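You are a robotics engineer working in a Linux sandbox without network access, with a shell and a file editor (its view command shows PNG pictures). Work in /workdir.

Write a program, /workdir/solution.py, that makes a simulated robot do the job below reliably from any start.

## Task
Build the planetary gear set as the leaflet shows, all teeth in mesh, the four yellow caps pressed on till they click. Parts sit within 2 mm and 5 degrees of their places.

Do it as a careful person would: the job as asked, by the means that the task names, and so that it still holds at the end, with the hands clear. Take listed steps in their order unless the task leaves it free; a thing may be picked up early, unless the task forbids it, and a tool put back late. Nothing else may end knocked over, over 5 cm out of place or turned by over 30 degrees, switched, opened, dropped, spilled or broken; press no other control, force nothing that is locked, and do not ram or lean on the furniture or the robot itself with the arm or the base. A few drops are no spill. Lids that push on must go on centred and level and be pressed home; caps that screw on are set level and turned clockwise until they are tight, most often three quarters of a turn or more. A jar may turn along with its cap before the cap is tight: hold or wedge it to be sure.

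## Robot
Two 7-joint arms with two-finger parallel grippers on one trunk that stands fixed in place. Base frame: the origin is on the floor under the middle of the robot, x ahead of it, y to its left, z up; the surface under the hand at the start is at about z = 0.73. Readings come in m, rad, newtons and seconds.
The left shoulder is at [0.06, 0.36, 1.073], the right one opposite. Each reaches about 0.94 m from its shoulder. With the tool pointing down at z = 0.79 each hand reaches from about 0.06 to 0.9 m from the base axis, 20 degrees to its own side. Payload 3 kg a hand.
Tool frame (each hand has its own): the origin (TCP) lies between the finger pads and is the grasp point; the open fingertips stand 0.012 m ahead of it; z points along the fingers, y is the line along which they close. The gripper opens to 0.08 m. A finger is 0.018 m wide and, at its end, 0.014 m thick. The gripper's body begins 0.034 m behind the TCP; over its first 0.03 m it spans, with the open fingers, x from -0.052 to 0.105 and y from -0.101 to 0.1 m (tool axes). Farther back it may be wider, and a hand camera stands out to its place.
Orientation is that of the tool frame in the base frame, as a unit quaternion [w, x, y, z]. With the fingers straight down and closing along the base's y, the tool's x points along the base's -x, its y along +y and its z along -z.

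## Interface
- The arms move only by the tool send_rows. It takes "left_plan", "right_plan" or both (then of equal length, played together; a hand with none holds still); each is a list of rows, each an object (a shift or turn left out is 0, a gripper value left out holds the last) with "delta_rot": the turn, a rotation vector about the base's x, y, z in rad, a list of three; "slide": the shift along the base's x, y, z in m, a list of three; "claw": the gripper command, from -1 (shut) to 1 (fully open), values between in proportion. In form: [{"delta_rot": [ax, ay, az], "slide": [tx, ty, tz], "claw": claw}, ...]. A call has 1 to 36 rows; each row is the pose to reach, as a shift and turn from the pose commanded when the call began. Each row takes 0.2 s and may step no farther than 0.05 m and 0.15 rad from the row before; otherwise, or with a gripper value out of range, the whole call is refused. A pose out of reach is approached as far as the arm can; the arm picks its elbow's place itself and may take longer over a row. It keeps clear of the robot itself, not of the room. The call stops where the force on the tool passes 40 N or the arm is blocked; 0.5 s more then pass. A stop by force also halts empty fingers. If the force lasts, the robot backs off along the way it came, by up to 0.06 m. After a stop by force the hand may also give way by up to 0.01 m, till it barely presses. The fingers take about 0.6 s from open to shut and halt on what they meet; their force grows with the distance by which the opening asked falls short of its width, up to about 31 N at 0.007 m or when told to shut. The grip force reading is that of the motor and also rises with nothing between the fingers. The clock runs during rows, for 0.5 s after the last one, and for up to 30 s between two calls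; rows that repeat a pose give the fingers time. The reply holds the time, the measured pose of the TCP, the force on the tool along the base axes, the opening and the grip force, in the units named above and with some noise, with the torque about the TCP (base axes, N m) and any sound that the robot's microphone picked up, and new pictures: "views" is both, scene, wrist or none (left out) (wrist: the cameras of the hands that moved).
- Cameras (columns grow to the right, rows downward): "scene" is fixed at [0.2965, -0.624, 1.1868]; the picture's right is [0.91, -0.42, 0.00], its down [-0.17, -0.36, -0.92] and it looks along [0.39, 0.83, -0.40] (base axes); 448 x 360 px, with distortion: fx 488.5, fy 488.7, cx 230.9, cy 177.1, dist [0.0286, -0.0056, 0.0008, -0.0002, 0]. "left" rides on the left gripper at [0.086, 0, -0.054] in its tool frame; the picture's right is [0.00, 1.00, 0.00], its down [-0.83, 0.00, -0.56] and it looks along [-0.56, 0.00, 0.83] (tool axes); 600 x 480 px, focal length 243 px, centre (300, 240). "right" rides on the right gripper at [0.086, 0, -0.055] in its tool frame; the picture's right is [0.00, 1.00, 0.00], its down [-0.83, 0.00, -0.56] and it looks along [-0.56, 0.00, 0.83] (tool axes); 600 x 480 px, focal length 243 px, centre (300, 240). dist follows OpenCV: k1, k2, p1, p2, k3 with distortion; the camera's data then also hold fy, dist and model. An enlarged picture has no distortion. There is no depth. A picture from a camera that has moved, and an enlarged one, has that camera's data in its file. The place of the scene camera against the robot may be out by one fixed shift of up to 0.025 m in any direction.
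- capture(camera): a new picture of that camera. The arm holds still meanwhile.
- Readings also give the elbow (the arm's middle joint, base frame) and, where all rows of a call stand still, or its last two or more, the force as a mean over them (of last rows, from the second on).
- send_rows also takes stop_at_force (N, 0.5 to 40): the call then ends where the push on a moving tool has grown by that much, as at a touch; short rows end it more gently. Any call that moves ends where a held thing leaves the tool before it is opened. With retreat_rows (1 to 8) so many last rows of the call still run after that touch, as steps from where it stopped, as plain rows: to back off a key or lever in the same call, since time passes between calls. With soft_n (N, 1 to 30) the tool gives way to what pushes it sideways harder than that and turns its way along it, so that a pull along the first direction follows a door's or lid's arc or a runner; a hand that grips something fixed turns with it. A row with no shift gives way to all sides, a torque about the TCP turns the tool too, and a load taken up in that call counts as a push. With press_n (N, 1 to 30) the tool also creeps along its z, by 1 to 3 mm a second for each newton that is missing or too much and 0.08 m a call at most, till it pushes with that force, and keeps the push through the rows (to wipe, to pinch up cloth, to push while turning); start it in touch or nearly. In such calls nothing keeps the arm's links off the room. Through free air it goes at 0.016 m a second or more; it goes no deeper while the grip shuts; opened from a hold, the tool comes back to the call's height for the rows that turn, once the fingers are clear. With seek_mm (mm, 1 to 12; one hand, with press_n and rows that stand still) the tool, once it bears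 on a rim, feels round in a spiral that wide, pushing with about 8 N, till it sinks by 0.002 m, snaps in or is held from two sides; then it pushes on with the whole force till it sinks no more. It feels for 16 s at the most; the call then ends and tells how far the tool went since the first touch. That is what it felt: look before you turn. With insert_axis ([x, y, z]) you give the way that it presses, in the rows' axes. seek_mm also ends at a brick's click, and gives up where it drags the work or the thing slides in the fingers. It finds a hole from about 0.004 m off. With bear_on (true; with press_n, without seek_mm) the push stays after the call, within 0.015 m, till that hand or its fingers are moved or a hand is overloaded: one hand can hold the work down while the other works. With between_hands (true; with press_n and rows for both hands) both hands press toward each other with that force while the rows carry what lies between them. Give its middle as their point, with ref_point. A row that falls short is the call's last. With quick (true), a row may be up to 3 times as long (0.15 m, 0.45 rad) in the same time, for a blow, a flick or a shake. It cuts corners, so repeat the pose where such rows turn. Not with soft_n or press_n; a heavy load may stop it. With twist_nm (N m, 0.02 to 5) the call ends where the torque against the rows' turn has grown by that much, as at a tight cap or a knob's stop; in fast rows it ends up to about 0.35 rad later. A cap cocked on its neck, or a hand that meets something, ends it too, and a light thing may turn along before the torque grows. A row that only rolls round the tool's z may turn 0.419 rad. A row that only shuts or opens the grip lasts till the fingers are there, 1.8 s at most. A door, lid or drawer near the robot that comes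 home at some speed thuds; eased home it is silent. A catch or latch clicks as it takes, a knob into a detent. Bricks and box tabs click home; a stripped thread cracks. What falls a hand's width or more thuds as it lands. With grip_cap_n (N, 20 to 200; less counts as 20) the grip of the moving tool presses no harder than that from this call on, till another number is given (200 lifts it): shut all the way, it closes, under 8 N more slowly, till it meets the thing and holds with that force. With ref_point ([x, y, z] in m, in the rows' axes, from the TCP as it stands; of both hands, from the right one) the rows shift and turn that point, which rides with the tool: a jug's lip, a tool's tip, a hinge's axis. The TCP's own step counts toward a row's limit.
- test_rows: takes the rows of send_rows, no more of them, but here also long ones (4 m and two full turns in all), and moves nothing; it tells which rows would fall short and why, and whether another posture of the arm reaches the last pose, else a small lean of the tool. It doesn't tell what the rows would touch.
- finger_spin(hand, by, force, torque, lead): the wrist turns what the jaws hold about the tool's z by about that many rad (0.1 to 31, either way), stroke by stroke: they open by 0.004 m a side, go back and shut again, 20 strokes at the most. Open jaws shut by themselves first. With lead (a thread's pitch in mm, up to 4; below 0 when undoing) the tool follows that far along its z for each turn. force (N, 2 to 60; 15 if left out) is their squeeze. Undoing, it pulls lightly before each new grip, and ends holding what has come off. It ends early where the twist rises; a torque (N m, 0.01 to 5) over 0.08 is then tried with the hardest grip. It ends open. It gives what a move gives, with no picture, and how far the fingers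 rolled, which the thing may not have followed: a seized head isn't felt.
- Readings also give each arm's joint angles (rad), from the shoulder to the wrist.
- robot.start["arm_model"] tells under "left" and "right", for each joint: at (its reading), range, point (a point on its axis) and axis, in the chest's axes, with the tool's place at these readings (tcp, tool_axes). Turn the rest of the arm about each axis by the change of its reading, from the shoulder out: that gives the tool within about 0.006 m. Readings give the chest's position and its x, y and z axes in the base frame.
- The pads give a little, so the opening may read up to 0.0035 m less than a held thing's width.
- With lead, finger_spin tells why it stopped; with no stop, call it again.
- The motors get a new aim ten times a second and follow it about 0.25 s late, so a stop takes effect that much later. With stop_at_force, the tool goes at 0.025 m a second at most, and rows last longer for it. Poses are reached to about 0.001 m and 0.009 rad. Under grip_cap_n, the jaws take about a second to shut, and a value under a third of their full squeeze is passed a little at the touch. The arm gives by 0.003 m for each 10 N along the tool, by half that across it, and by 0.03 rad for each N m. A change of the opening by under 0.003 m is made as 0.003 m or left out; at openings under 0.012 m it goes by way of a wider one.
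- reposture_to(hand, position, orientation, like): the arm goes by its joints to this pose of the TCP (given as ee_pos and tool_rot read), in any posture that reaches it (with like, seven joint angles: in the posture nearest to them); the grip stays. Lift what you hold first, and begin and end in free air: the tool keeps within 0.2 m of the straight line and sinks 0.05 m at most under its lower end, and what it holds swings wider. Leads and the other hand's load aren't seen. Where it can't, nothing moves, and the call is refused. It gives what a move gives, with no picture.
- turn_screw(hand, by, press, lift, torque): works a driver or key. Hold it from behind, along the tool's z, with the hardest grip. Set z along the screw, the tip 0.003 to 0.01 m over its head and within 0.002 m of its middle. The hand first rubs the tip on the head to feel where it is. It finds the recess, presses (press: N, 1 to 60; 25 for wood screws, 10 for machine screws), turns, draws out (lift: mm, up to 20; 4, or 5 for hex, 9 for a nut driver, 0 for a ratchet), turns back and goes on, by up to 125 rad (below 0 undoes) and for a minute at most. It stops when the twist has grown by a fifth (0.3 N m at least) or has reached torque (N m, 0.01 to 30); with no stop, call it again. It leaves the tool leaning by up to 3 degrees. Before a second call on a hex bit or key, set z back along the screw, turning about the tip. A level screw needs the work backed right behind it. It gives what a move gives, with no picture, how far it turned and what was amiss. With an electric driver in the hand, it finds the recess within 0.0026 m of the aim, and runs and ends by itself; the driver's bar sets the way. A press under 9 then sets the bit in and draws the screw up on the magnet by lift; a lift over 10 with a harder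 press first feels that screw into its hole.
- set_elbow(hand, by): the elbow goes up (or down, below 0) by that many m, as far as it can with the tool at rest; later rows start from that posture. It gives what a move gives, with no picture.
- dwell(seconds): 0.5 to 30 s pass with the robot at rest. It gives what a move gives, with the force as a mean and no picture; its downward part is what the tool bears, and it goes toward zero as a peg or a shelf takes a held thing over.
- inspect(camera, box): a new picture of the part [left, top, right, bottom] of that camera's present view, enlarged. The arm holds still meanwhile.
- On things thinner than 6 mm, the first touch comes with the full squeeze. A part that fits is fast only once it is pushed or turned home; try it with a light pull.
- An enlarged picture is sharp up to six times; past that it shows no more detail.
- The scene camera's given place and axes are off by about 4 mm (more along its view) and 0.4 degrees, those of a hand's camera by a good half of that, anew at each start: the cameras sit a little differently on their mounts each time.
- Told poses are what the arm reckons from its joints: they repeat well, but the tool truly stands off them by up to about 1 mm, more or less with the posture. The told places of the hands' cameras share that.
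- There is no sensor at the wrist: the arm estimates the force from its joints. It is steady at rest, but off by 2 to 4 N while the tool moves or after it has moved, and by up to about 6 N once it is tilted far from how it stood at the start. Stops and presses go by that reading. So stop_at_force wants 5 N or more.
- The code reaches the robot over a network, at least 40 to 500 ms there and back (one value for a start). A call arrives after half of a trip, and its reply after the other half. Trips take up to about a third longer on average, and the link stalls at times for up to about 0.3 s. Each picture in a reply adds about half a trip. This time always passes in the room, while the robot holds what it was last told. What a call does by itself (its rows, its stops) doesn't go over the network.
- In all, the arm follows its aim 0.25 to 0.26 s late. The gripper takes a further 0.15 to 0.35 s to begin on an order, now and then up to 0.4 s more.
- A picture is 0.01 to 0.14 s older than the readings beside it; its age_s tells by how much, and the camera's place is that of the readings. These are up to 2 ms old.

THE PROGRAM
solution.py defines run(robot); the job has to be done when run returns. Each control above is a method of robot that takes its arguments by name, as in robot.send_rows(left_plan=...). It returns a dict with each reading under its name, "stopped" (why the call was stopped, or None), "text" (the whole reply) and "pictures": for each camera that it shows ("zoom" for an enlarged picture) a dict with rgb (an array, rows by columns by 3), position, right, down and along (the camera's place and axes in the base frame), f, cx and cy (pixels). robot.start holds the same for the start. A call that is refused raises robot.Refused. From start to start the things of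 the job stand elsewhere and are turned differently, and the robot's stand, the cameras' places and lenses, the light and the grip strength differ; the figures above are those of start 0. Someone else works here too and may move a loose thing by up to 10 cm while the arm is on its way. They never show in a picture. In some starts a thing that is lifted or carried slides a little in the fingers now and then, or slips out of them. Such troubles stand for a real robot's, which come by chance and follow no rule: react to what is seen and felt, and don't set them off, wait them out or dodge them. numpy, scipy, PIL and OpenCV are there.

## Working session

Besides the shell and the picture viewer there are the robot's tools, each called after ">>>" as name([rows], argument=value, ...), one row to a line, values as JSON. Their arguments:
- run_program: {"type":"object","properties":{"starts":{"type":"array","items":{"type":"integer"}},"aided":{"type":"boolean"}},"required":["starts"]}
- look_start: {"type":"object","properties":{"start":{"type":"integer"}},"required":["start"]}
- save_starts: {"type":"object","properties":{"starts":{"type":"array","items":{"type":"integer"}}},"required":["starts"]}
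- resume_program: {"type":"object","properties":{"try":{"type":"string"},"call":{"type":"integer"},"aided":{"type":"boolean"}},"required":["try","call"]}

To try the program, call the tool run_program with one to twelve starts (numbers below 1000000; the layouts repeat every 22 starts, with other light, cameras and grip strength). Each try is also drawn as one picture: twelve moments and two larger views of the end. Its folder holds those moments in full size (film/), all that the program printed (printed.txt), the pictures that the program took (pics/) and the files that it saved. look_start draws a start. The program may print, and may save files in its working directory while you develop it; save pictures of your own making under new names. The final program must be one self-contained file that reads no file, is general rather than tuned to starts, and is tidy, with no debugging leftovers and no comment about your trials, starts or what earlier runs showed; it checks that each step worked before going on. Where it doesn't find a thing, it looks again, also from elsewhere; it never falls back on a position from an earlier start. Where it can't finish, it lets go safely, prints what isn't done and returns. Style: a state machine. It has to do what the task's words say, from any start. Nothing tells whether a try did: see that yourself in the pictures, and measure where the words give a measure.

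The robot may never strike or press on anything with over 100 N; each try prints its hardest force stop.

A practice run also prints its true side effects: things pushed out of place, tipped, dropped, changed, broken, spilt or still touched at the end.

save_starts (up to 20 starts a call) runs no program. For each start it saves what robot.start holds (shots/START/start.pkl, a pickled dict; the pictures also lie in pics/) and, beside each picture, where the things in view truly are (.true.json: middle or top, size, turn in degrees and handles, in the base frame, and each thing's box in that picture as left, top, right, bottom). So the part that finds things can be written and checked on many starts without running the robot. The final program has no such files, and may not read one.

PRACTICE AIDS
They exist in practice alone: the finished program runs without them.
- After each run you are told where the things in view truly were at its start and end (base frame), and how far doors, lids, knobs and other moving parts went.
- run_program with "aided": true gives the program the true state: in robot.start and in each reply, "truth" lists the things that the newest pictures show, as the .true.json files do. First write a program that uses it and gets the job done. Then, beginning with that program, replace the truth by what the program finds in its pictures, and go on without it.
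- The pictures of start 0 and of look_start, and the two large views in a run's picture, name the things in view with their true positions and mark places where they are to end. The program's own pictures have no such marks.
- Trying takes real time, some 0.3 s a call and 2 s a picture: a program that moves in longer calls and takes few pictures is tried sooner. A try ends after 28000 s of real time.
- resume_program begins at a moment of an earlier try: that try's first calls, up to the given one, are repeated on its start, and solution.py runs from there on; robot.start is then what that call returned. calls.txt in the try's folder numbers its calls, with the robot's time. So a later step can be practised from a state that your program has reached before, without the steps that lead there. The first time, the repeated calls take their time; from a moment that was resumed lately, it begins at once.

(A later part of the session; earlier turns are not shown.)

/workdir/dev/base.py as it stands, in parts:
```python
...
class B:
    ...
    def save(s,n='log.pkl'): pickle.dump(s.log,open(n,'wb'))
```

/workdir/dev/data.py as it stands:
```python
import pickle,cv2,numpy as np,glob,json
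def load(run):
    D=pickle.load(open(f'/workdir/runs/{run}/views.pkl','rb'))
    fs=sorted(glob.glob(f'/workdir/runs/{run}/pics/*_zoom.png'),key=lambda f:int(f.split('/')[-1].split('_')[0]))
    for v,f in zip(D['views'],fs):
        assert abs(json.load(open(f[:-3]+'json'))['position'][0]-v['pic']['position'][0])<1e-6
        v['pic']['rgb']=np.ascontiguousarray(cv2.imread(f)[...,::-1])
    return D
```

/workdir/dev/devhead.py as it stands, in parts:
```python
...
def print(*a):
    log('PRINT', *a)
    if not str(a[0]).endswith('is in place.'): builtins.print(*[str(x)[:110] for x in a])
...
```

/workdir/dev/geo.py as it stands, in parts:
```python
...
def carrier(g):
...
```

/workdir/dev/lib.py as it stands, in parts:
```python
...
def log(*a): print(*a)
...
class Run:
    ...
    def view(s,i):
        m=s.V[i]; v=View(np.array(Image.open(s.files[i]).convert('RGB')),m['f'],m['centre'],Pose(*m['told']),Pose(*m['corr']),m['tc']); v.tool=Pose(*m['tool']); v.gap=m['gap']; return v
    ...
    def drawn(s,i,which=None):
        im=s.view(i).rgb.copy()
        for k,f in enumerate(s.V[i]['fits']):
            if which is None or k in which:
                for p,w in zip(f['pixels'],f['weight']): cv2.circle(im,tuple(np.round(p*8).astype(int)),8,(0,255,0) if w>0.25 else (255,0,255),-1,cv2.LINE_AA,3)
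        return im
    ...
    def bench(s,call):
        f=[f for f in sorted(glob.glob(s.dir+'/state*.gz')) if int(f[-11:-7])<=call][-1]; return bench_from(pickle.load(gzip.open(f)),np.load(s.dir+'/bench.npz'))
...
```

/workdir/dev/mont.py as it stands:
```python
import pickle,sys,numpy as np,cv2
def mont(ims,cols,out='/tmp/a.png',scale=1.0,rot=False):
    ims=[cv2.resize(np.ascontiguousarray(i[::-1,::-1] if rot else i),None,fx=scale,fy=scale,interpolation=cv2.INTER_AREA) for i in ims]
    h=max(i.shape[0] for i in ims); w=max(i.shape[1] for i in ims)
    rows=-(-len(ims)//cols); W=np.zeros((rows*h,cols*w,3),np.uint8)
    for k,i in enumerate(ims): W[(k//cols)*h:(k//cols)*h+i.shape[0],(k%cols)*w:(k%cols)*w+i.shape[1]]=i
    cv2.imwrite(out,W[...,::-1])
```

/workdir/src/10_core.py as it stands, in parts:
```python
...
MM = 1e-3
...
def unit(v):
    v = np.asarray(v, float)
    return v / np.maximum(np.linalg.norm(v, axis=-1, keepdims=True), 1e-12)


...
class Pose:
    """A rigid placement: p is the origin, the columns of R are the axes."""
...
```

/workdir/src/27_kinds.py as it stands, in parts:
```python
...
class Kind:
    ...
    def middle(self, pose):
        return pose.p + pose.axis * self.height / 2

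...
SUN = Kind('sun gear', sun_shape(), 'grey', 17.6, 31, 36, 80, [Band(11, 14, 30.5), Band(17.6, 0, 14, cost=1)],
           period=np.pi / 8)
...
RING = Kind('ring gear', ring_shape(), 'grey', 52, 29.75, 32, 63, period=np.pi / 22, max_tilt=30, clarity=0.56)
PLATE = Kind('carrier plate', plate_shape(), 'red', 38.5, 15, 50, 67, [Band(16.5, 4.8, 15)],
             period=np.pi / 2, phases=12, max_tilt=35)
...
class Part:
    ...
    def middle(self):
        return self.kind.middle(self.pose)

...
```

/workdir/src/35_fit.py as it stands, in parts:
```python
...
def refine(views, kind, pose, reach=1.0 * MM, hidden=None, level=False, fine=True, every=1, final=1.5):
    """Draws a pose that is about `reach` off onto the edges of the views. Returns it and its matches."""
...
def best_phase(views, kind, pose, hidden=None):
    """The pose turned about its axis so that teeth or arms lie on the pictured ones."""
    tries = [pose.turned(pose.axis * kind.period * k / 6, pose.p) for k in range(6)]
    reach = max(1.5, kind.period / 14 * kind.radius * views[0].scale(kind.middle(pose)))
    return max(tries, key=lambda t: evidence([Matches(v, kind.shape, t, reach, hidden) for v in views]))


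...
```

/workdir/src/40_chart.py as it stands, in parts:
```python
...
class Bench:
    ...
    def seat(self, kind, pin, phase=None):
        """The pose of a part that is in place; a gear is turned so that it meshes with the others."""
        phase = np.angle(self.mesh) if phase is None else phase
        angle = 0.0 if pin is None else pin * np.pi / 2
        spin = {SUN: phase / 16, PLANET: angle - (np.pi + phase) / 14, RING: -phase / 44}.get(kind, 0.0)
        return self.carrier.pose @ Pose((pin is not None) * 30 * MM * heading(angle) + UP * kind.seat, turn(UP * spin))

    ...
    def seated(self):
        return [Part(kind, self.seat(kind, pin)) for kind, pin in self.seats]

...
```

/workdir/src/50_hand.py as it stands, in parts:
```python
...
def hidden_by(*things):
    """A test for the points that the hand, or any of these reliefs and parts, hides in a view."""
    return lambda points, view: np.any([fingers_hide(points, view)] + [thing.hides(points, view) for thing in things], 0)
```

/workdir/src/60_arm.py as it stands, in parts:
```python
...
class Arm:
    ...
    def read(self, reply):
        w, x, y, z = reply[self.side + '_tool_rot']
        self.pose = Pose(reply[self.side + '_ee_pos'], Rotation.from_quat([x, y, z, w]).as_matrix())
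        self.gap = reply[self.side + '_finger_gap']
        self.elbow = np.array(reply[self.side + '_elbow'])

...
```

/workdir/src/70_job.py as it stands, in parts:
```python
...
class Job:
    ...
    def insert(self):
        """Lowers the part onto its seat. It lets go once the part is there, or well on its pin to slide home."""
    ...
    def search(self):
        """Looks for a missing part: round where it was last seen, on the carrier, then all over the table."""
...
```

>>> run_program(starts=[1,7,10,2,3,8,9,12,15,19])

```text
start 1: the program ran to its end; ended at 968 s after 603 calls; force stops 0; side effects: none; picture: runs/013_start1/film.png
truly, at the start (base frame, m): planet carrier middle [0.67, 0.085, 0.77], turned -90.0 degrees; thrust ring middle [0.641, 0.242, 0.749], turned -89.0 degrees; sun gear middle [0.715, 0.192, 0.75], turned 103.0 degrees; ring gear middle [0.81, 0.422, 0.754], turned 1.0 degrees; carrier plate middle [0.804, 0.292, 0.746], turned -100.0 degrees; pilot bearing middle [0.583, 0.393, 0.742], turned -57.0 degrees; flanged bush middle [0.822, -0.269, 0.748], turned 14.0 degrees; planet gear middle [0.579, -0.098, 0.742], turned 127.0 degrees; flanged bush middle [0.792, -0.057, 0.748], turned 2.0 degrees; planet gear middle [0.576, -0.251, 0.742], turned -105.0 degrees; flanged bush middle [0.758, -0.226, 0.748], turned -166.0 degrees; planet gear middle [0.591, -0.028, 0.743], turned 83.0 degrees; flanged bush middle [0.827, -0.155, 0.748], turned 27.0 degrees; planet gear middle [0.723, -0.299, 0.746], turned -104.0 degrees; retaining cap middle [0.605, -0.338, 0.736], turned -59.0 degrees; retaining cap middle [0.757, -0.077, 0.745], turned -36.0 degrees
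truly, at the end (base frame, m): planet carrier middle [0.67, 0.085, 0.77], turned -90.0 degrees; thrust ring middle [0.67, 0.085, 0.764], turned -124.0 degrees; sun gear middle [0.67, 0.085, 0.781], turned 137.0 degrees; ring gear middle [0.67, 0.086, 0.777], turned -58.0 degrees; carrier plate middle [0.67, 0.085, 0.788], turned 180.0 degrees; pilot bearing middle [0.67, 0.085, 0.802], turned -21.0 degrees; flanged bush middle [0.67, 0.055, 0.771], turned 77.0 degrees; planet gear middle [0.64, 0.085, 0.773], turned 139.0 degrees; flanged bush middle [0.67, 0.115, 0.771], turned 61.0 degrees; planet gear middle [0.67, 0.116, 0.773], turned -25.0 degrees; flanged bush middle [0.7, 0.085, 0.771], turned -163.0 degrees; planet gear middle [0.67, 0.055, 0.773], turned 76.0 degrees; flanged bush middle [0.64, 0.085, 0.771], turned 24.0 degrees; planet gear middle [0.7, 0.085, 0.773], turned -90.0 degrees; retaining cap middle [0.67, 0.055, 0.792], turned -16.0 degrees; retaining cap middle [0.7, 0.085, 0.792], turned -50.0 degrees
Trouble: stopped in row 9 (left hand): the held thing left the tool; the commanded pose is now the measured one
The gear set is built.

start 7: the program ran to its end; ended at 886 s after 537 calls; force stops 0; side effects: none; picture: runs/013_start7/film.png
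truly, at the start (base frame, m): planet carrier middle [0.681, 0.068, 0.77], turned 12.0 degrees; thrust ring middle [0.591, 0.238, 0.749], turned -91.0 degrees; sun gear middle [0.527, 0.235, 0.75], turned -8.0 degrees; ring gear middle [0.743, 0.408, 0.754], turned -20.0 degrees; carrier plate middle [0.719, 0.243, 0.746], turned 142.0 degrees; pilot bearing middle [0.639, 0.444, 0.744], turned -77.0 degrees; flanged bush middle [0.779, -0.102, 0.748], turned 117.0 degrees; planet gear middle [0.786, -0.215, 0.744], turned 137.0 degrees; flanged bush middle [0.581, -0.101, 0.748], turned 14.0 degrees; planet gear middle [0.546, -0.026, 0.743], turned -144.0 degrees; flanged bush middle [0.627, -0.076, 0.748], turned 61.0 degrees; planet gear middle [0.633, -0.138, 0.746], turned -118.0 degrees; flanged bush middle [0.698, -0.318, 0.739], turned -94.0 degrees; planet gear middle [0.614, -0.254, 0.746], turned -144.0 degrees; retaining cap middle [0.716, -0.007, 0.736], turned 148.0 degrees; retaining cap middle [0.531, -0.313, 0.737], turned 159.0 degrees
truly, at the end (base frame, m): planet carrier middle [0.681, 0.068, 0.77], turned 12.0 degrees; thrust ring middle [0.681, 0.068, 0.764], turned -109.0 degrees; sun gear middle [0.681, 0.068, 0.781], turned -33.0 degrees; ring gear middle [0.681, 0.069, 0.777], turned -54.0 degrees; carrier plate middle [0.681, 0.068, 0.788], turned 101.0 degrees; pilot bearing middle [0.681, 0.068, 0.802], turned -177.0 degrees; flanged bush middle [0.675, 0.097, 0.771], turned 178.0 degrees; planet gear middle [0.652, 0.062, 0.773], turned 152.0 degrees; flanged bush middle [0.687, 0.039, 0.771], turned 76.0 degrees; planet gear middle [0.675, 0.097, 0.773], turned -116.0 degrees; flanged bush middle [0.711, 0.074, 0.771], turned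 95.0 degrees; planet gear middle [0.687, 0.039, 0.773], turned -41.0 degrees; flanged bush middle [0.652, 0.062, 0.771], turned -154.0 degrees; planet gear middle [0.711, 0.075, 0.773], turned -127.0 degrees; retaining cap middle [0.652, 0.062, 0.792], turned -166.0 degrees; retaining cap middle [0.675, 0.098, 0.792], turned 71.0 degrees
The gear set is built.

start 10: the program ran to its end; ended at 844 s after 560 calls; force stops 0; side effects: none; picture: runs/013_start10/film.png
truly, at the start (base frame, m): planet carrier middle [0.668, 0.038, 0.77], turned 86.0 degrees; thrust ring middle [0.581, 0.202, 0.749], turned -88.0 degrees; sun gear middle [0.648, 0.246, 0.754], turned 18.0 degrees; ring gear middle [0.756, 0.36, 0.754], turned 14.0 degrees; carrier plate middle [0.536, 0.375, 0.746], turned -57.0 degrees; pilot bearing middle [0.527, 0.212, 0.742], turned -61.0 degrees; flanged bush middle [0.768, -0.249, 0.748], turned -88.0 degrees; planet gear middle [0.604, -0.15, 0.746], turned -130.0 degrees; flanged bush middle [0.757, -0.381, 0.738], turned -7.0 degrees; planet gear middle [0.589, -0.251, 0.746], turned -161.0 degrees; flanged bush middle [0.664, -0.274, 0.748], turned -114.0 degrees; planet gear middle [0.544, -0.134, 0.746], turned 33.0 degrees; flanged bush middle [0.527, -0.373, 0.738], turned -162.0 degrees; planet gear middle [0.656, -0.166, 0.746], turned 100.0 degrees; retaining cap middle [0.716, -0.184, 0.745], turned -75.0 degrees; retaining cap middle [0.739, -0.086, 0.745], turned 176.0 degrees
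truly, at the end (base frame, m): planet carrier middle [0.668, 0.038, 0.77], turned 86.0 degrees; thrust ring middle [0.668, 0.038, 0.764], turned -115.0 degrees; sun gear middle [0.668, 0.038, 0.781], turned 1.0 degrees; ring gear middle [0.667, 0.037, 0.777], turned -31.0 degrees; carrier plate middle [0.668, 0.038, 0.788], turned -94.0 degrees; pilot bearing middle [0.668, 0.038, 0.802], turned -19.0 degrees; planet gear middle [0.665, 0.008, 0.773], turned -87.0 degrees; planet gear middle [0.698, 0.035, 0.773], turned 154.0 degrees; planet gear middle [0.638, 0.04, 0.773], turned 6.0 degrees; planet gear middle [0.67, 0.068, 0.773], turned 172.0 degrees; retaining cap middle [0.638, 0.04, 0.792], turned -64.0 degrees; retaining cap middle [0.698, 0.036, 0.792], turned -173.0 degrees; retaining cap middle [0.666, 0.008, 0.792], turned -64.0 degrees; retaining cap middle [0.67, 0.068, 0.792], turned -169.0 degrees; ring gear parts board middle [0.648, 0.304, 0.74], turned -89.0 degrees; yellow test lead middle [0.653, -0.43, 0.733]
Trouble: stopped in row 4 (right hand): the held thing left the tool; the commanded pose is now the measured one
The gear set is built.

start 2: the program ran to its end; ended at 720 s after 484 calls; force stops 0; side effects: none; picture: runs/013_start2/film.png
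truly, at the start (base frame, m): planet carrier middle [0.67, 0.035, 0.77], turned -90.0 degrees; thrust ring middle [0.636, 0.2, 0.749], turned -92.0 degrees; sun gear middle [0.834, 0.158, 0.751], turned -71.0 degrees; ring gear middle [0.75, 0.363, 0.754], turned -92.0 degrees; carrier plate middle [0.71, 0.221, 0.746], turned -171.0 degrees; pilot bearing middle [0.605, 0.295, 0.744], turned 174.0 degrees; flanged bush middle [0.68, -0.248, 0.748], turned -102.0 degrees; planet gear middle [0.577, -0.135, 0.742], turned -108.0 degrees; flanged bush middle [0.587, -0.27, 0.748], turned -170.0 degrees; planet gear middle [0.818, -0.242, 0.746], turned 105.0 degrees; flanged bush middle [0.714, -0.144, 0.748], turned 102.0 degrees; planet gear middle [0.742, -0.366, 0.741], turned 35.0 degrees; flanged bush middle [0.679, -0.308, 0.748], turned -115.0 degrees; planet gear middle [0.577, -0.193, 0.743], turned 129.0 degrees; retaining cap middle [0.821, -0.198, 0.745], turned -2.0 degrees; retaining cap middle [0.677, -0.106, 0.745], turned -34.0 degrees
truly, at the end (base frame, m): planet carrier middle [0.67, 0.035, 0.77], turned -90.0 degrees; thrust ring middle [0.67, 0.035, 0.764], turned -123.0 degrees; sun gear middle [0.67, 0.035, 0.781], turned -114.0 degrees; ring gear middle [0.67, 0.035, 0.777], turned -131.0 degrees; carrier plate middle [0.67, 0.035, 0.788], turned -180.0 degrees; pilot bearing middle [0.67, 0.035, 0.802], turned 138.0 degrees; flanged bush middle [0.67, 0.066, 0.771], turned -39.0 degrees; planet gear middle [0.64, 0.036, 0.773], turned -114.0 degrees; planet gear middle [0.7, 0.035, 0.773], turned 90.0 degrees; flanged bush middle [0.7, 0.035, 0.771], turned 97.0 degrees; planet gear middle [0.67, 0.005, 0.773], turned 26.0 degrees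; planet gear middle [0.67, 0.066, 0.773], turned -129.0 degrees; retaining cap middle [0.67, 0.065, 0.792], turned 70.0 degrees; retaining cap middle [0.67, 0.005, 0.792], turned 16.0 degrees; retaining cap middle [0.64, 0.035, 0.792], turned -76.0 degrees; retaining cap middle [0.7, 0.035, 0.792], turned 105.0 degrees
The gear set is built.

start 3: the program ran to its end; ended at 749 s after 481 calls; force stops 0; side effects: none; picture: runs/013_start3/film.png
truly, at the start (base frame, m): planet carrier middle [0.578, 0.127, 0.77], turned -16.0 degrees; thrust ring middle [0.587, 0.292, 0.749], turned -92.0 degrees; sun gear middle [0.591, 0.453, 0.754], turned 29.0 degrees; ring gear middle [0.699, 0.487, 0.754], turned 9.0 degrees; carrier plate middle [0.737, 0.258, 0.746], turned 80.0 degrees; pilot bearing middle [0.524, 0.394, 0.739], turned -57.0 degrees; flanged bush middle [0.662, -0.088, 0.748], turned -19.0 degrees; planet gear middle [0.652, -0.152, 0.746], turned 81.0 degrees; flanged bush middle [0.756, -0.244, 0.748], turned -92.0 degrees; planet gear middle [0.787, -0.156, 0.743], turned -171.0 degrees; flanged bush middle [0.529, -0.225, 0.743], turned 51.0 degrees; planet gear middle [0.579, -0.163, 0.746], turned -79.0 degrees; flanged bush middle [0.722, -0.028, 0.748], turned 28.0 degrees; planet gear middle [0.76, 0.029, 0.741], turned -113.0 degrees; retaining cap middle [0.619, 0.014, 0.745], turned 98.0 degrees; retaining cap middle [0.592, -0.054, 0.745], turned -58.0 degrees
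truly, at the end (base frame, m): planet carrier middle [0.578, 0.127, 0.77], turned -16.0 degrees; thrust ring middle [0.578, 0.127, 0.764], turned -144.0 degrees; sun gear middle [0.578, 0.127, 0.781], turned -35.0 degrees; ring gear middle [0.579, 0.128, 0.777], turned -58.0 degrees; carrier plate middle [0.578, 0.127, 0.788], turned -16.0 degrees; pilot bearing middle [0.578, 0.127, 0.802], turned -110.0 degrees; flanged bush middle [0.586, 0.156, 0.771], turned -72.0 degrees; planet gear middle [0.607, 0.119, 0.773], turned 48.0 degrees; flanged bush middle [0.57, 0.098, 0.771], turned -46.0 degrees; planet gear middle [0.549, 0.135, 0.773], turned 170.0 degrees; flanged bush middle [0.549, 0.135, 0.771], turned 16.0 degrees; planet gear middle [0.586, 0.156, 0.773], turned -20.0 degrees; flanged bush middle [0.607, 0.119, 0.771], turned 36.0 degrees; planet gear middle [0.57, 0.099, 0.773], turned 110.0 degrees; retaining cap middle [0.607, 0.119, 0.792], turned 135.0 degrees; retaining cap middle [0.57, 0.098, 0.792], turned -126.0 degrees
The gear set is built.

start 8: the program ran to its end; ended at 716 s after 553 calls; force stops 0; side effects: none; picture: runs/013_start8/film.png
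truly, at the start (base frame, m): planet carrier middle [0.656, 0.083, 0.77], turned 123.0 degrees; thrust ring middle [0.632, 0.261, 0.749], turned -97.0 degrees; sun gear middle [0.646, 0.416, 0.754], turned 134.0 degrees; ring gear middle [0.834, 0.424, 0.754], turned -92.0 degrees; carrier plate middle [0.783, 0.261, 0.746], turned -102.0 degrees; pilot bearing middle [0.698, 0.319, 0.744], turned -147.0 degrees; flanged bush middle [0.578, -0.31, 0.739], turned 153.0 degrees; planet gear middle [0.822, -0.119, 0.746], turned -47.0 degrees; flanged bush middle [0.627, -0.167, 0.748], turned -24.0 degrees; planet gear middle [0.775, -0.197, 0.746], turned 1.0 degrees; flanged bush middle [0.813, -0.33, 0.738], turned 167.0 degrees; planet gear middle [0.658, -0.052, 0.746], turned 163.0 degrees; flanged bush middle [0.663, -0.294, 0.748], turned -136.0 degrees; planet gear middle [0.814, -0.023, 0.742], turned 71.0 degrees; retaining cap middle [0.634, -0.219, 0.745], turned -47.0 degrees; retaining cap middle [0.723, -0.089, 0.745], turned -171.0 degrees
truly, at the end (base frame, m): planet carrier middle [0.656, 0.083, 0.77], turned 123.0 degrees; thrust ring middle [0.656, 0.083, 0.764], turned -117.0 degrees; sun gear middle [0.656, 0.083, 0.781], turned 119.0 degrees; ring gear middle [0.656, 0.085, 0.777], turned -122.0 degrees; carrier plate middle [0.656, 0.083, 0.788], turned -147.0 degrees; pilot bearing middle [0.656, 0.083, 0.802], turned 164.0 degrees; flanged bush middle [0.64, 0.109, 0.771], turned -107.0 degrees; planet gear middle [0.672, 0.059, 0.773], turned -115.0 degrees; flanged bush middle [0.672, 0.058, 0.771], turned -70.0 degrees; planet gear middle [0.64, 0.109, 0.773], turned -44.0 degrees; flanged bush middle [0.631, 0.067, 0.771],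 turned -124.0 degrees; planet gear middle [0.681, 0.1, 0.773], turned -129.0 degrees; flanged bush middle [0.681, 0.1, 0.771], turned -99.0 degrees; planet gear middle [0.631, 0.068, 0.773], turned 72.0 degrees; retaining cap middle [0.631, 0.067, 0.792], turned -23.0 degrees; retaining cap middle [0.64, 0.109, 0.792], turned -71.0 degrees
Trouble: stopped in row 6 (left hand): the held thing left the tool; the commanded pose is now the measured one
Trouble: stopped in row 4 (left hand): the held thing left the tool; the commanded pose is now the measured one
The gear set is built.

start 9: the program ran to its end; ended at 697 s after 483 calls; force stops 0; side effects: none; picture: runs/013_start9/film.png
truly, at the start (base frame, m): planet carrier middle [0.687, 0.044, 0.77], turned -63.0 degrees; thrust ring middle [0.64, 0.19, 0.749], turned -90.0 degrees; sun gear middle [0.702, 0.322, 0.754], turned 106.0 degrees; ring gear middle [0.844, 0.348, 0.752], turned 13.0 degrees; carrier plate middle [0.758, 0.208, 0.746], turned 101.0 degrees; pilot bearing middle [0.617, 0.269, 0.744], turned -12.0 degrees; flanged bush middle [0.764, -0.238, 0.748], turned -82.0 degrees; planet gear middle [0.805, -0.125, 0.746], turned -174.0 degrees; flanged bush middle [0.789, -0.17, 0.748], turned -83.0 degrees; planet gear middle [0.825, -0.269, 0.746], turned 119.0 degrees; flanged bush middle [0.671, -0.223, 0.748], turned 171.0 degrees; planet gear middle [0.611, -0.078, 0.743], turned -105.0 degrees; flanged bush middle [0.576, -0.237, 0.739], turned -170.0 degrees; planet gear middle [0.597, -0.18, 0.746], turned 141.0 degrees; retaining cap middle [0.617, -0.326, 0.745], turned 44.0 degrees; retaining cap middle [0.751, -0.149, 0.745], turned -84.0 degrees
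truly, at the end (base frame, m): planet carrier middle [0.687, 0.044, 0.77], turned -63.0 degrees; thrust ring middle [0.687, 0.044, 0.764], turned -95.0 degrees; sun gear middle [0.687, 0.044, 0.781], turned 89.0 degrees; ring gear middle [0.687, 0.045, 0.777], turned -5.0 degrees; carrier plate middle [0.687, 0.044, 0.788], turned 117.0 degrees; pilot bearing middle [0.687, 0.044, 0.802], turned -24.0 degrees; flanged bush middle [0.7, 0.018, 0.771], turned 7.0 degrees; planet gear middle [0.714, 0.058, 0.773], turned -135.0 degrees; flanged bush middle [0.674, 0.071, 0.771], turned 9.0 degrees; planet gear middle [0.7, 0.018, 0.773], turned -148.0 degrees; flanged bush middle [0.714, 0.058, 0.771], turned -164.0 degrees; planet gear middle [0.66, 0.031, 0.773], turned -164.0 degrees; flanged bush middle [0.66, 0.031, 0.771], turned -142.0 degrees; planet gear middle [0.674, 0.071, 0.773], turned 32.0 degrees; retaining cap middle [0.714, 0.058, 0.792], turned 66.0 degrees; retaining cap middle [0.66, 0.031, 0.792], turned -71.0 degrees
Trouble: the planet gear has left the fingers
Trouble: stopped in row 5 (right hand): the held thing left the tool; the commanded pose is now the measured one
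The gear set is built.

start 12: the program ran to its end; ended at 645 s after 479 calls; force stops 0; side effects: none; picture: runs/013_start12/film.png
truly, at the start (base frame, m): planet carrier middle [0.62, 0.085, 0.77], turned -90.0 degrees; thrust ring middle [0.588, 0.242, 0.749], turned -87.0 degrees; sun gear middle [0.659, 0.197, 0.751], turned 42.0 degrees; ring gear middle [0.542, 0.363, 0.754], turned 61.0 degrees; carrier plate middle [0.681, 0.385, 0.746], turned -62.0 degrees; pilot bearing middle [0.542, 0.2, 0.741], turned 106.0 degrees; flanged bush middle [0.846, -0.194, 0.739], turned -113.0 degrees; planet gear middle [0.723, -0.205, 0.746], turned -23.0 degrees; flanged bush middle [0.652, -0.062, 0.748], turned 87.0 degrees; planet gear middle [0.779, -0.11, 0.746], turned 5.0 degrees; flanged bush middle [0.562, -0.094, 0.748], turned -160.0 degrees; planet gear middle [0.605, -0.274, 0.746], turned -158.0 degrees; flanged bush middle [0.739, -0.28, 0.748], turned 52.0 degrees; planet gear middle [0.791, -0.191, 0.742], turned -58.0 degrees; retaining cap middle [0.66, -0.175, 0.745], turned 153.0 degrees; retaining cap middle [0.638, -0.23, 0.745], turned -4.0 degrees
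truly, at the end (base frame, m): planet carrier middle [0.62, 0.085, 0.77], turned -90.0 degrees; thrust ring middle [0.62, 0.085, 0.764], turned -127.0 degrees; sun gear middle [0.62, 0.085, 0.781], turned 85.0 degrees; ring gear middle [0.62, 0.086, 0.777], turned 18.0 degrees; carrier plate middle [0.62, 0.085, 0.788], turned 180.0 degrees; pilot bearing middle [0.62, 0.085, 0.802], turned 154.0 degrees; flanged bush middle [0.59, 0.085, 0.771], turned -115.0 degrees; planet gear middle [0.65, 0.086, 0.773], turned -33.0 degrees; flanged bush middle [0.65, 0.085, 0.771], turned 105.0 degrees; planet gear middle [0.62, 0.116, 0.773], turned 82.0 degrees; flanged bush middle [0.62, 0.116, 0.771], turned 172.0 degrees; planet gear middle [0.62, 0.056, 0.773], turned -97.0 degrees; flanged bush middle [0.62, 0.055, 0.771], turned 125.0 degrees; planet gear middle [0.59, 0.086, 0.773], turned -60.0 degrees; retaining cap middle [0.62, 0.115, 0.792], turned -129.0 degrees; retaining cap middle [0.59, 0.085, 0.792], turned -20.0 degrees
Trouble: stopped in row 5 (left hand): the held thing left the tool; the commanded pose is now the measured one
The gear set is built.

start 15: the program ran to its end; ended at 701 s after 545 calls; force stops 0; side effects: none; picture: runs/013_start15/film.png
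truly, at the start (base frame, m): planet carrier middle [0.653, 0.057, 0.77], turned 86.0 degrees; thrust ring middle [0.59, 0.24, 0.749], turned -90.0 degrees; sun gear middle [0.528, 0.346, 0.751], turned 63.0 degrees; ring gear middle [0.726, 0.406, 0.754], turned 150.0 degrees; carrier plate middle [0.69, 0.247, 0.746], turned -80.0 degrees; pilot bearing middle [0.557, 0.418, 0.744], turned 30.0 degrees; flanged bush middle [0.571, -0.082, 0.748], turned 126.0 degrees; planet gear middle [0.532, -0.194, 0.743], turned -129.0 degrees; flanged bush middle [0.546, -0.131, 0.748], turned -128.0 degrees; planet gear middle [0.774, -0.057, 0.746], turned 80.0 degrees; flanged bush middle [0.615, -0.183, 0.748], turned -178.0 degrees; planet gear middle [0.726, -0.197, 0.746], turned 167.0 degrees; flanged bush middle [0.691, -0.318, 0.739], turned -30.0 degrees; planet gear middle [0.713, -0.124, 0.746], turned 135.0 degrees; retaining cap middle [0.667, -0.161, 0.745], turned 119.0 degrees; retaining cap middle [0.558, -0.317, 0.736], turned 12.0 degrees
truly, at the end (base frame, m): planet carrier middle [0.653, 0.057, 0.77], turned 86.0 degrees; thrust ring middle [0.653, 0.057, 0.764], turned -133.0 degrees; sun gear middle [0.653, 0.057, 0.781], turned 23.0 degrees; ring gear middle [0.652, 0.056, 0.777], turned 101.0 degrees; carrier plate middle [0.653, 0.057, 0.788], turned -94.0 degrees; pilot bearing middle [0.653, 0.057, 0.802], turned -20.0 degrees; flanged bush middle [0.683, 0.055, 0.771], turned 91.0 degrees; planet gear middle [0.623, 0.059, 0.773], turned -149.0 degrees; flanged bush middle [0.651, 0.027, 0.771], turned -93.0 degrees; planet gear middle [0.651, 0.027, 0.773], turned 116.0 degrees; flanged bush middle [0.655, 0.087, 0.771], turned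 -129.0 degrees; planet gear middle [0.682, 0.055, 0.773], turned 155.0 degrees; planet gear middle [0.655, 0.087, 0.773], turned -161.0 degrees; retaining cap middle [0.655, 0.087, 0.792], turned -171.0 degrees; retaining cap middle [0.623, 0.059, 0.792], turned 51.0 degrees; retaining cap middle [0.651, 0.027, 0.792], turned 86.0 degrees
The gear set is built.

start 19: the program ran to its end; ended at 789 s after 550 calls; force stops 0; side effects: none; picture: runs/013_start19/film.png
truly, at the start (base frame, m): planet carrier middle [0.67, 0.212, 0.77], turned -175.0 degrees; thrust ring middle [0.59, 0.34, 0.749], turned -90.0 degrees; sun gear middle [0.79, 0.518, 0.751], turned -41.0 degrees; ring gear middle [0.678, 0.526, 0.754], turned -95.0 degrees; carrier plate middle [0.719, 0.387, 0.746], turned -40.0 degrees; pilot bearing middle [0.55, 0.499, 0.744], turned -29.0 degrees; flanged bush middle [0.626, -0.221, 0.743], turned -60.0 degrees; planet gear middle [0.524, -0.1, 0.742], turned 111.0 degrees; flanged bush middle [0.619, 0.019, 0.748], turned 50.0 degrees; planet gear middle [0.755, -0.19, 0.746], turned -98.0 degrees; flanged bush middle [0.766, -0.09, 0.748], turned 127.0 degrees; planet gear middle [0.706, 0.014, 0.746], turned -111.0 degrees; flanged bush middle [0.631, -0.092, 0.748], turned 93.0 degrees; planet gear middle [0.586, -0.093, 0.746], turned -94.0 degrees; retaining cap middle [0.788, -0.024, 0.736], turned -113.0 degrees; retaining cap middle [0.544, -0.147, 0.745], turned 0.0 degrees
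truly, at the end (base frame, m): planet carrier middle [0.67, 0.212, 0.77], turned -175.0 degrees; thrust ring middle [0.67, 0.212, 0.764], turned -125.0 degrees; sun gear middle [0.67, 0.212, 0.781], turned -86.0 degrees; ring gear middle [0.67, 0.213, 0.777], turned -141.0 degrees; carrier plate middle [0.67, 0.212, 0.788], turned -85.0 degrees; pilot bearing middle [0.67, 0.212, 0.802], turned -5.0 degrees; flanged bush middle [0.64, 0.209, 0.771], turned 27.0 degrees; planet gear middle [0.641, 0.209, 0.773], turned 122.0 degrees; flanged bush middle [0.7, 0.215, 0.771], turned 76.0 degrees; planet gear middle [0.667, 0.242, 0.773], turned -148.0 degrees; flanged bush middle [0.667, 0.242, 0.771], turned 99.0 degrees; planet gear middle [0.7, 0.216, 0.773], turned -82.0 degrees; flanged bush middle [0.673, 0.182, 0.771], turned 52.0 degrees; planet gear middle [0.673, 0.182, 0.773], turned -147.0 degrees; retaining cap middle [0.64, 0.209, 0.792], turned -99.0 degrees; retaining cap middle [0.7, 0.215, 0.792], turned 55.0 degrees
The gear set is built.
```

```bash
cd /workdir; cp -r src backup/src_013; cat > dev/detours.py <<'E'
import re,sys,glob
A=dict(choose='c',take='t',carry='y',line_up='l',insert='i',check='k',set_down='D',locate='L',search='S',recover='R',press='P',refind_carrier='F')
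for d in sorted(glob.glob(f'/workdir/runs/{sys.argv[1]}_start*')):
    L=open(d+'/log.txt').read(); out=[]; cur=''; c0=0
    for l in L.split('\n'):
        m=re.match(r'== (\w+) .* call (\d+)',l)
        if m and m[1] in A:
            if not cur: c0=m[2]
            cur+=A[m[1]]
        m=re.match(r'PRINT The (.*) is in place',l)
        if m:
            if cur!='ctylik': out.append('%s@%s:%s'%(m[1].split()[0][:6] if 'carrier' not in m[1] else 'plate',c0,cur.replace('ctylik','.')))
            cur=''
    miss=re.search(r"missing (\[.*\])",L)
    print(d.split('_')[-1],'miss',miss and miss[1],' '.join(out),cur if cur!='c' else '')
E
python3 dev/detours.py 013; cat > dev/ringoff.py <<'E'
from lib import *
import re
for d in sorted(glob.glob(f'/workdir/runs/{sys.argv[1]}_start*')):
    r=Run(d.split('/')[-1]); B=r.bench(9999); out=[]
    for i,m in enumerate(r.V):
        f=[f for f in m['fits'] if f['tag'].startswith('seat') and f['kind'] in('ring gear','carrier plate','cap','pilot bearing')]
        c=[f for f in m['fits'] if f['kind']=='carrier']
        if f and c:
            v=r.view(i); B.carrier.pose=Pose(*c[0]['pose']); full=B.seats
            h=hidden_by(B.carrier,*[p for p in B.seated() if p.kind in (SUN,PLATE)]); p=best_phase([v],RING,B.seat(RING,None),h); p,ms=refine([v],RING,p,1.2*MM,h,level=True)
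            ray=unit(RING.middle(p)-v.camera.p); o=p.p-B.seat(RING,None).p; o=o-ray*o[2]/ray[2]
            out.append('%s(%.1f,%.1f)'%(f[0]['kind'][:2],o[0]*1e3,o[1]*1e3))
    print(d.split('_')[-1],' '.join(out))
E
cd dev; python3 ringoff.py 013
```

```text
start1 miss [] cap@386:ctDLctDL. cap@445:ctDLctDL. cap@507:ctDLctDL. pilot@565:ctyRLS. 
start10 miss [] bush@209:ctDL. bush@246:ctDLctLctylFylik planet@303:ctyRLctylFylik cap@446:ctylFylik 
start12 miss [] plate@341:ctyRLS. 
start15 miss [] cap@422:ctyDLctyliliDLctylililiDL. 
start19 miss [] bush@170:ctL. bush@235:ctylFylik planet@311:ctDLctL. cap@466:ctDL. 
start2 miss [] sun@155:ctL. 
start3 miss []  
start7 miss [] cap@404:ctDL. cap@450:ctDLctDL. 
start8 miss [] bush@233:ctDL. planet@292:ctLS. pilot@493:ctyRLSctyRL. 
start9 miss [] planet@234:ctRL. planet@282:ctyRLS. 
start1 ri(-0.0,0.3) ca(0.0,0.3) ca(-0.0,0.3) ca(-0.1,0.1) ca(-0.1,0.6) ca(0.2,0.3) pi(0.0,0.3)
start10 ri(-0.9,-0.9) ca(-0.9,-0.9) ca(-0.8,-0.7) ca(-0.7,-0.8) ca(-1.0,-0.6) ca(-0.6,-0.9) pi(-1.0,-0.8)
start12 ri(-0.1,0.7) ca(-0.0,0.7) ca(-0.0,0.7) ca(-0.2,1.0) ca(-0.2,0.8) ca(-0.0,0.5) pi(-0.3,0.6)
start15 ri(-1.1,-0.8) ca(-1.1,-0.8) ca(-1.0,-0.8) ca(-1.0,-0.7) ca(-1.2,-0.6) ca(-0.8,-0.9) pi(-1.0,-0.8)
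start19 ri(0.5,0.3) ca(0.5,0.3) ca(0.5,0.4) ca(0.5,0.1) ca(0.4,0.2) ca(0.8,0.4) pi(0.5,0.3)
start2 ri(0.1,0.1) ca(0.1,0.1) ca(0.2,0.2) ca(0.0,0.4) ca(0.1,0.2) ca(0.4,0.1) pi(0.2,0.1)
start3 ri(1.0,0.8) ca(1.1,0.7) ca(0.9,0.7) ca(0.4,-0.1) ca(0.9,0.6) ca(1.3,0.8) pi(1.1,0.6)
start7 ri(-0.2,0.8) ca(-0.1,0.8) ca(-0.2,0.9) ca(-0.3,1.1) ca(-0.2,0.6) ca(0.0,0.9) pi(0.0,0.7)
start8 ri(0.3,1.4) ca(0.3,1.4) ca(0.4,1.4) ca(0.1,1.6) ca(0.1,1.1) ca(0.5,1.5) pi(0.2,1.3)
start9 ri(0.2,0.9) ca(0.2,0.9) ca(0.2,0.9) ca(-0.0,1.1) ca(0.1,0.9) ca(0.5,1.1) pi(0.2,0.9)
```

```bash
cd /workdir; for s in 8 15 3; do grep -B3 -A10 -m1 '== insert ring' runs/013_start$s/log.txt | grep -v mesh | sed -e 's/ el [-0-9/]* j [-0-9.,]*//' -e 's/  */ /g' | cut -c1-140; echo; done
```

```text
 v111 carrier q 0.54 n 449 at [655.3 83. 769.7] tilt 0.0 carrier moved [-0.4 0.1 0.28] 0.04
 off [ 0.21 0.49 -0.16] askew 0.5 phase 0
== insert ring gear None call 387 t 513.0 rt 728
 #388 l t517 p [656.3 83.3 793.5] e [0.3 0.1 0.3] 0.3 F [0.6, 0.2, -3.1] gap 69.7/0N stop_at_force 
 above seat 0.5 [0.42 0.09 0.31]
 v112 ring gear q 0.48 n 612 at [655.5 82.9 777. ] tilt 0.2 held moved [ 0.06 0.09 -0.06] 0.2
 above seat 0.6
 #390 l t518 p [656.1 83.2 794.7] e [-0. 0.2 1.1] 0.1 F [1.1, 0.8, -0.4] gap 59.8/0N 
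 #391 l t520 p [655.8 83.2 867.7] e [-0.3 0. 0. ] 0.0 F [-0.4, -1.2, -0.5] gap 59.8/0N 
== check ring gear None call 391 t 520.5 rt 745
 v113 carrier q 0.59 n 464 at [655.3 83. 769.7] tilt 0.0 carrier moved [ 0.03 0.05 -0.04] -0.03
 v113 ring gear q 0.59 n 350 at [655.8 84.2 776. ] tilt 0.1 seat off [ 0.51 1.23 -0.55] height -0.78

 v97 carrier q 0.54 n 402 at [652.9 58.3 770.1] tilt 0.0 carrier moved [-0.07 0.09 0.11] 0.07
 off [-0.33 -0.3 0.07] askew 0.4 phase 0
== insert ring gear None call 336 t 440.3 rt 619
 #337 l t444 p [653.2 57.3 794.1] e [0.6 0. 0.1] 0.4 F [-0.3, 0.3, -2.2] gap 69.8/0N stop_at_force 
 above seat 0.4 [0.48 0.18 0.13]
 v98 ring gear q 0.50 n 615 at [653.1 58.4 777. ] tilt 0.3 held moved [ 0.09 0.05 -0.09] 0.1
 above seat 0.3
 #339 l t446 p [653.1 57.4 795.1] e [0.3 0. 1. ] 0.1 F [0.2, 0.7, 0.8] gap 59.8/0N 
 #340 l t448 p [652.8 57.8 867.9] e [-0.3 0.4 -0.2] 0.0 F [-0.7, -0.7, -0.3] gap 59.8/0N 
== check ring gear None call 340 t 448.5 rt 633
 v99 carrier q 0.61 n 466 at [652.9 58.1 770.2] tilt 0.0 carrier moved [-0.02 -0.14 0.08] -0.13
 v99 ring gear q 0.55 n 362 at [652. 57.2 776.6] tilt 0.0 seat off [-0.87 -0.96 -0.46] height -0.37

 v100 carrier q 0.60 n 433 at [577.4 127.3 770.3] tilt 0.0 carrier moved [-0.22 0.18 -0.04] 0.04
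 off [-0.35 0.08 -0.36] askew 0.3 phase 0
== insert ring gear None call 353 t 551.8 rt 710
 #354 l t556 p [577.5 128.5 793.9] e [-0.3 0.6 0.2] 0.2 F [-0.6, 0.9, -4.1] gap 69.3/0N stop_at_force 
 above seat 0.4 [-0.42 0.59 0.22]
 v101 ring gear q 0.50 n 609 at [577.4 127.5 777.2] tilt 0.0 held moved [ 0.03 0.07 -0.08] 0.1
 above seat 0.1
 #356 l t558 p [577.8 128.6 794.9] e [0. 0.4 1.1] 0.1 F [-0.8, 1.0, -1.1] gap 59.3/0N 
 #357 l t561 p [577.6 128.2 868.4] e [-0.2 -0.4 0.5] 0.0 F [-0.3, 1.7, -0.6] gap 59.3/0N 
== check ring gear None call 357 t 560.6 rt 728
 v102 carrier q 0.64 n 463 at [577.7 127.3 770.8] tilt 0.0 carrier moved [0.23 0.03 0.44] -0.03
 v102 ring gear q 0.59 n 366 at [578.9 127.9 777.2] tilt 0.2 seat off [ 1.22 0.51 -0.46] height 0.03
```

```bash
cd /workdir; grep -A75 -m1 '== choose .* call 422' runs/013_start15/log.txt | grep -v -e '^ #' -e mesh | sed -e 's/  */ /g' | cut -c1-150; echo; grep -B3 -A6 '== refind' runs/013_start10/log.txt runs/013_start19/log.txt -h | grep -v -e '^ #' | sed -e 's/  */ /g' | cut -c1-150
```

```text
== choose cap 2 call 422 t 550.7 rt 845
 plan right cost 1.4 direct True tilt 0 pitch 0 held [ 3. 0. 13.7] lean -0 roll 0 twist -90 gap 22.0
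== take cap 1 call 425 t 557.9 rt 850
 v123 cap q 0.75 n 95 at [ 559.1 -317.6 736.3] tilt 0.3 pregrasp shift [ 0.78 -0.02 -0.82]
 v124 cap q 0.55 n 83 at [ 559.8 -316.9 762. ] tilt 2.1 held moved [-1.06 -0.04 1.06] 2.1
== carry cap 1 call 432 t 564.5 rt 859
== set_down cap 1 call 432 t 564.5 rt 859
 v125 cap q 0.62 n 82 at [448. 29.1 751.6] tilt 2.0 held moved [0.05 0.12 0.08] 0.4
 park tilt 2 rise 0.1 above 14.8
== locate cap 1 call 438 t 574.1 rt 878
 examine [447.98 29.42 737. ] cap [(0.75, 0, np.float64(-0.4))]
 v126 cap q 0.75 n 80 at [448.2 28.4 736.2] tilt 0.0 examine hover -0.3 support 1.04
== choose cap 1 call 441 t 575.3 rt 881
 plan left cost 1.1 direct True tilt 0 pitch 0 held [ 3. 0. 15.2] lean 0 roll 0 twist 0 gap 22.0
== take cap 1 call 444 t 584.3 rt 890
 v127 cap q 0.77 n 97 at [447.4 30.1 736.6] tilt 0.8 pregrasp shift [-0.85 1.69 0.42]
 v128 cap q 0.64 n 77 at [448. 31.2 756.7] tilt 0.7 held moved [1.39 0.9 0.37] 0.2
== carry cap 1 call 451 t 590.6 rt 899
== line_up cap 1 call 453 t 593.2 rt 903
 v129 cap q 0.59 n 77 at [623.7 58.8 822. ] tilt 0.4 held moved [-0.25 0.41 0.26] 0.5
 v129 carrier q 0.46 n 189 at [655.5 56.3 766.5] tilt 0.0 carrier moved [ 2.21 0.11 -3.66] -3.30
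 off [-2.04 -1.2 21.94] askew 0.6 phase 80
 v130 cap q 0.63 n 77 at [626.7 59.1 799.2] tilt 0.3 held moved [ 0.53 -0.51 -0.46] 0.3
 v130 carrier q 0.37 n 231 at [656. 56.1 766.4] tilt 0.0 carrier moved [ 0.52 -0.23 -0.09] -0.34
 off [ 0.41 -0.84 -0.69] askew 0.3 phase 82
 v131 cap q 0.64 n 77 at [626. 60.4 800.6] tilt 0.2 held moved [-0.01 0.03 -0.01] 0.1
 v131 carrier q 0.39 n 234 at [656. 56.2 767. ] tilt 0.0 carrier moved [-0.08 0.13 0.59] 0.41
 off [-0.23 0.5 0.06] askew 0.2 phase 79
== insert cap 1 call 458 t 596.2 rt 911
 above seat 10.0 [ 0.05 0.63 10.01]
== line_up cap 1 call 460 t 598.5 rt 918
 v132 cap q 0.64 n 77 at [626.1 60.2 800.1] tilt 0.2 held moved [-0.04 0.02 0.03] 0.0
 v132 carrier q 0.36 n 227 at [655.7 56.4 768.1] tilt 0.0 carrier moved [-0.28 0.21 1.04] 0.39
 off [ 0.22 0.31 -1.47] askew 0.2 phase 77
== insert cap 1 call 461 t 598.5 rt 920
 above seat 9.1 [0.62 0.22 9.1 ]
== set_down cap 1 call 463 t 601.0 rt 929
 v133 cap q 0.60 n 77 at [450. 29.8 751.9] tilt 0.5 held moved [-0.21 0.02 0.12] 0.2
 park tilt 1 rise 0.0 above 15.3
== locate cap 1 call 469 t 609.1 rt 941
 examine [449.78 29.54 736.57] cap [(0.78, 0, np.float64(0.2))]
 v134 cap q 0.78 n 81 at [448.7 29.2 736.7] tilt 0.2 examine hover 0.2 support 1.08
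== choose cap 1 call 472 t 610.4 rt 944
 plan left cost 1.1 direct True tilt 0 pitch 0 held [ 3. 0. 15.2] lean -0 roll -0 twist 30 gap 22.0

== line_up bush 1 call 284 t 446.7 rt 539
 v78 bush q 0.65 n 146 at [637. 39.1 824.3] tilt 0.2 held moved [ 0.17 -0.07 -0.12] 0.2
 v78 carrier q 0.29 n 416 at [666.6 39.3 772.7] tilt 0.0 carrier moved [-0.15 2.25 2.3 ] 3.01
== refind_carrier bush 1 call 285 t 446.7 rt 540
 v80 carrier q 0.65 n 591 at [668.6 38.2 769.9] tilt 0.0 find carrier
== carry bush 1 call 292 t 452.8 rt 550
--
== line_up planet gear 3 call 331 t 509.7 rt 624
 v90 planet gear q 0.58 n 208 at [699.1 38.2 819. ] tilt 0.1 held moved [ 0.24 0.22 -2.68] 0.2
 v90 carrier q 0.20 n 396 at [666.5 38.2 771.4] tilt 0.0 carrier moved [-2.48 -1.62 1.06] -1.62
== refind_carrier planet gear 3 call 332 t 509.7 rt 626
 v92 carrier q 0.64 n 554 at [667.2 37.1 770.3] tilt 0.0 find carrier
== carry planet gear 3 call 339 t 516.1 rt 636
--
== line_up cap 3 call 459 t 700.1 rt 903
 v127 cap q 0.70 n 85 at [699.4 38.1 821.4] tilt 0.3 held moved [ 0.58 -0.05 -0.31] 0.4
 v127 carrier q 0.20 n 241 at [667.9 38. 770.1] tilt 0.0 carrier moved [-1.3 -1.17 -0.09] -1.94
== refind_carrier cap 3 call 460 t 700.1 rt 905
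 v129 carrier q 0.56 n 370 at [666.7 37. 770.5] tilt 0.0 find carrier
== carry cap 3 call 467 t 706.3 rt 915
--
== line_up bush 2 call 248 t 347.3 rt 436
 v72 bush q 0.58 n 145 at [639. 211.2 823.9] tilt 2.6 held moved [ 0.49 -0.84 -0.36] 2.4
 v72 carrier q 0.21 n 356 at [668.6 211.6 771.2] tilt 0.0 carrier moved [-0.64 -1.7 0.99] -0.64
== refind_carrier bush 2 call 249 t 347.3 rt 437
 v74 carrier q 0.69 n 536 at [670.5 211.6 771.9] tilt 0.0 find carrier
== carry bush 2 call 256 t 355.9 rt 449
```

```bash
cd /workdir; python3 - <<'E'
import sys; sys.path.insert(0,'dev')
from lib import *
ims=[Run(r).drawn(i) for r,i in [('013_start10',78),('013_start10',90),('013_start10',127),('013_start15',129)]]
ims=[cv2.resize(im,(600,480))[::-1,::-1] for im in ims]
Image.fromarray(np.vstack([np.hstack(ims[:2]),np.hstack(ims[2:])])).save('/tmp/a.png')
E
grep -h ' carrier q' runs/013_start10/log.txt | awk '{print $1,$4}' | tr '\n' ' '; grep calibrated runs/013_start1[05]/log.txt | cut -c1-170
```

```text
v4 0.64 v44 0.70 v45 0.71 v48 0.71 v49 0.67 v50 0.69 v53 0.64 v54 0.69 v55 0.69 v58 0.64 v59 0.63 v60 0.66 v67 0.62 v68 0.59 v69 0.65 v78 0.29 v80 0.65 v81 0.63 v82 0.63 v83 0.64 v84 0.64 v90 0.20 v92 0.64 v93 0.65 v94 0.63 v95 0.63 v96 0.64 v97 0.64 v100 0.66 v101 0.63 v102 0.69 v105 0.61 v106 0.64 v107 0.66 v110 0.60 v111 0.65 v112 0.60 v115 0.41 v116 0.52 v118 0.61 v121 0.56 v122 0.60 v124 0.60 v127 0.20 v129 0.56 v130 0.56 v131 0.59 v132 0.58 v133 0.59 v134 0.59 v137 0.58 v138 0.59 v139 0.57 v142 0.59 v143 0.65 v144 0.57 v147 0.59 v148 0.63 v149 0.60 v152 0.32 v153 0.44 v154 0.55 runs/013_start10/log.txt:   calibrated right [667.18  37.22 730.  ] 86.17980897421432 [0.66 0.18 5.6 ] [-0.08 -0.07 -0.28] 0.5642928453170275
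runs/013_start10/log.txt:   calibrated left [668.62  38.35 730.  ] 87.11531467266077 [-0.34 -0.99  1.34] [-0.07  0.76 -0.77] 0.6197702022572724
runs/013_start15/log.txt:   calibrated right [653.72  56.61 730.  ] 86.19394050032389 [-1.27 -2.21  1.52] [0.02 0.16 0.32] 0.587508420764743
runs/013_start15/log.txt:   calibrated left [652.74  57.63 730.  ] 86.51564159026105 [-0.76 -2.02  3.36] [ 0.26  0.15 -0.48] 0.6170963473818755
```

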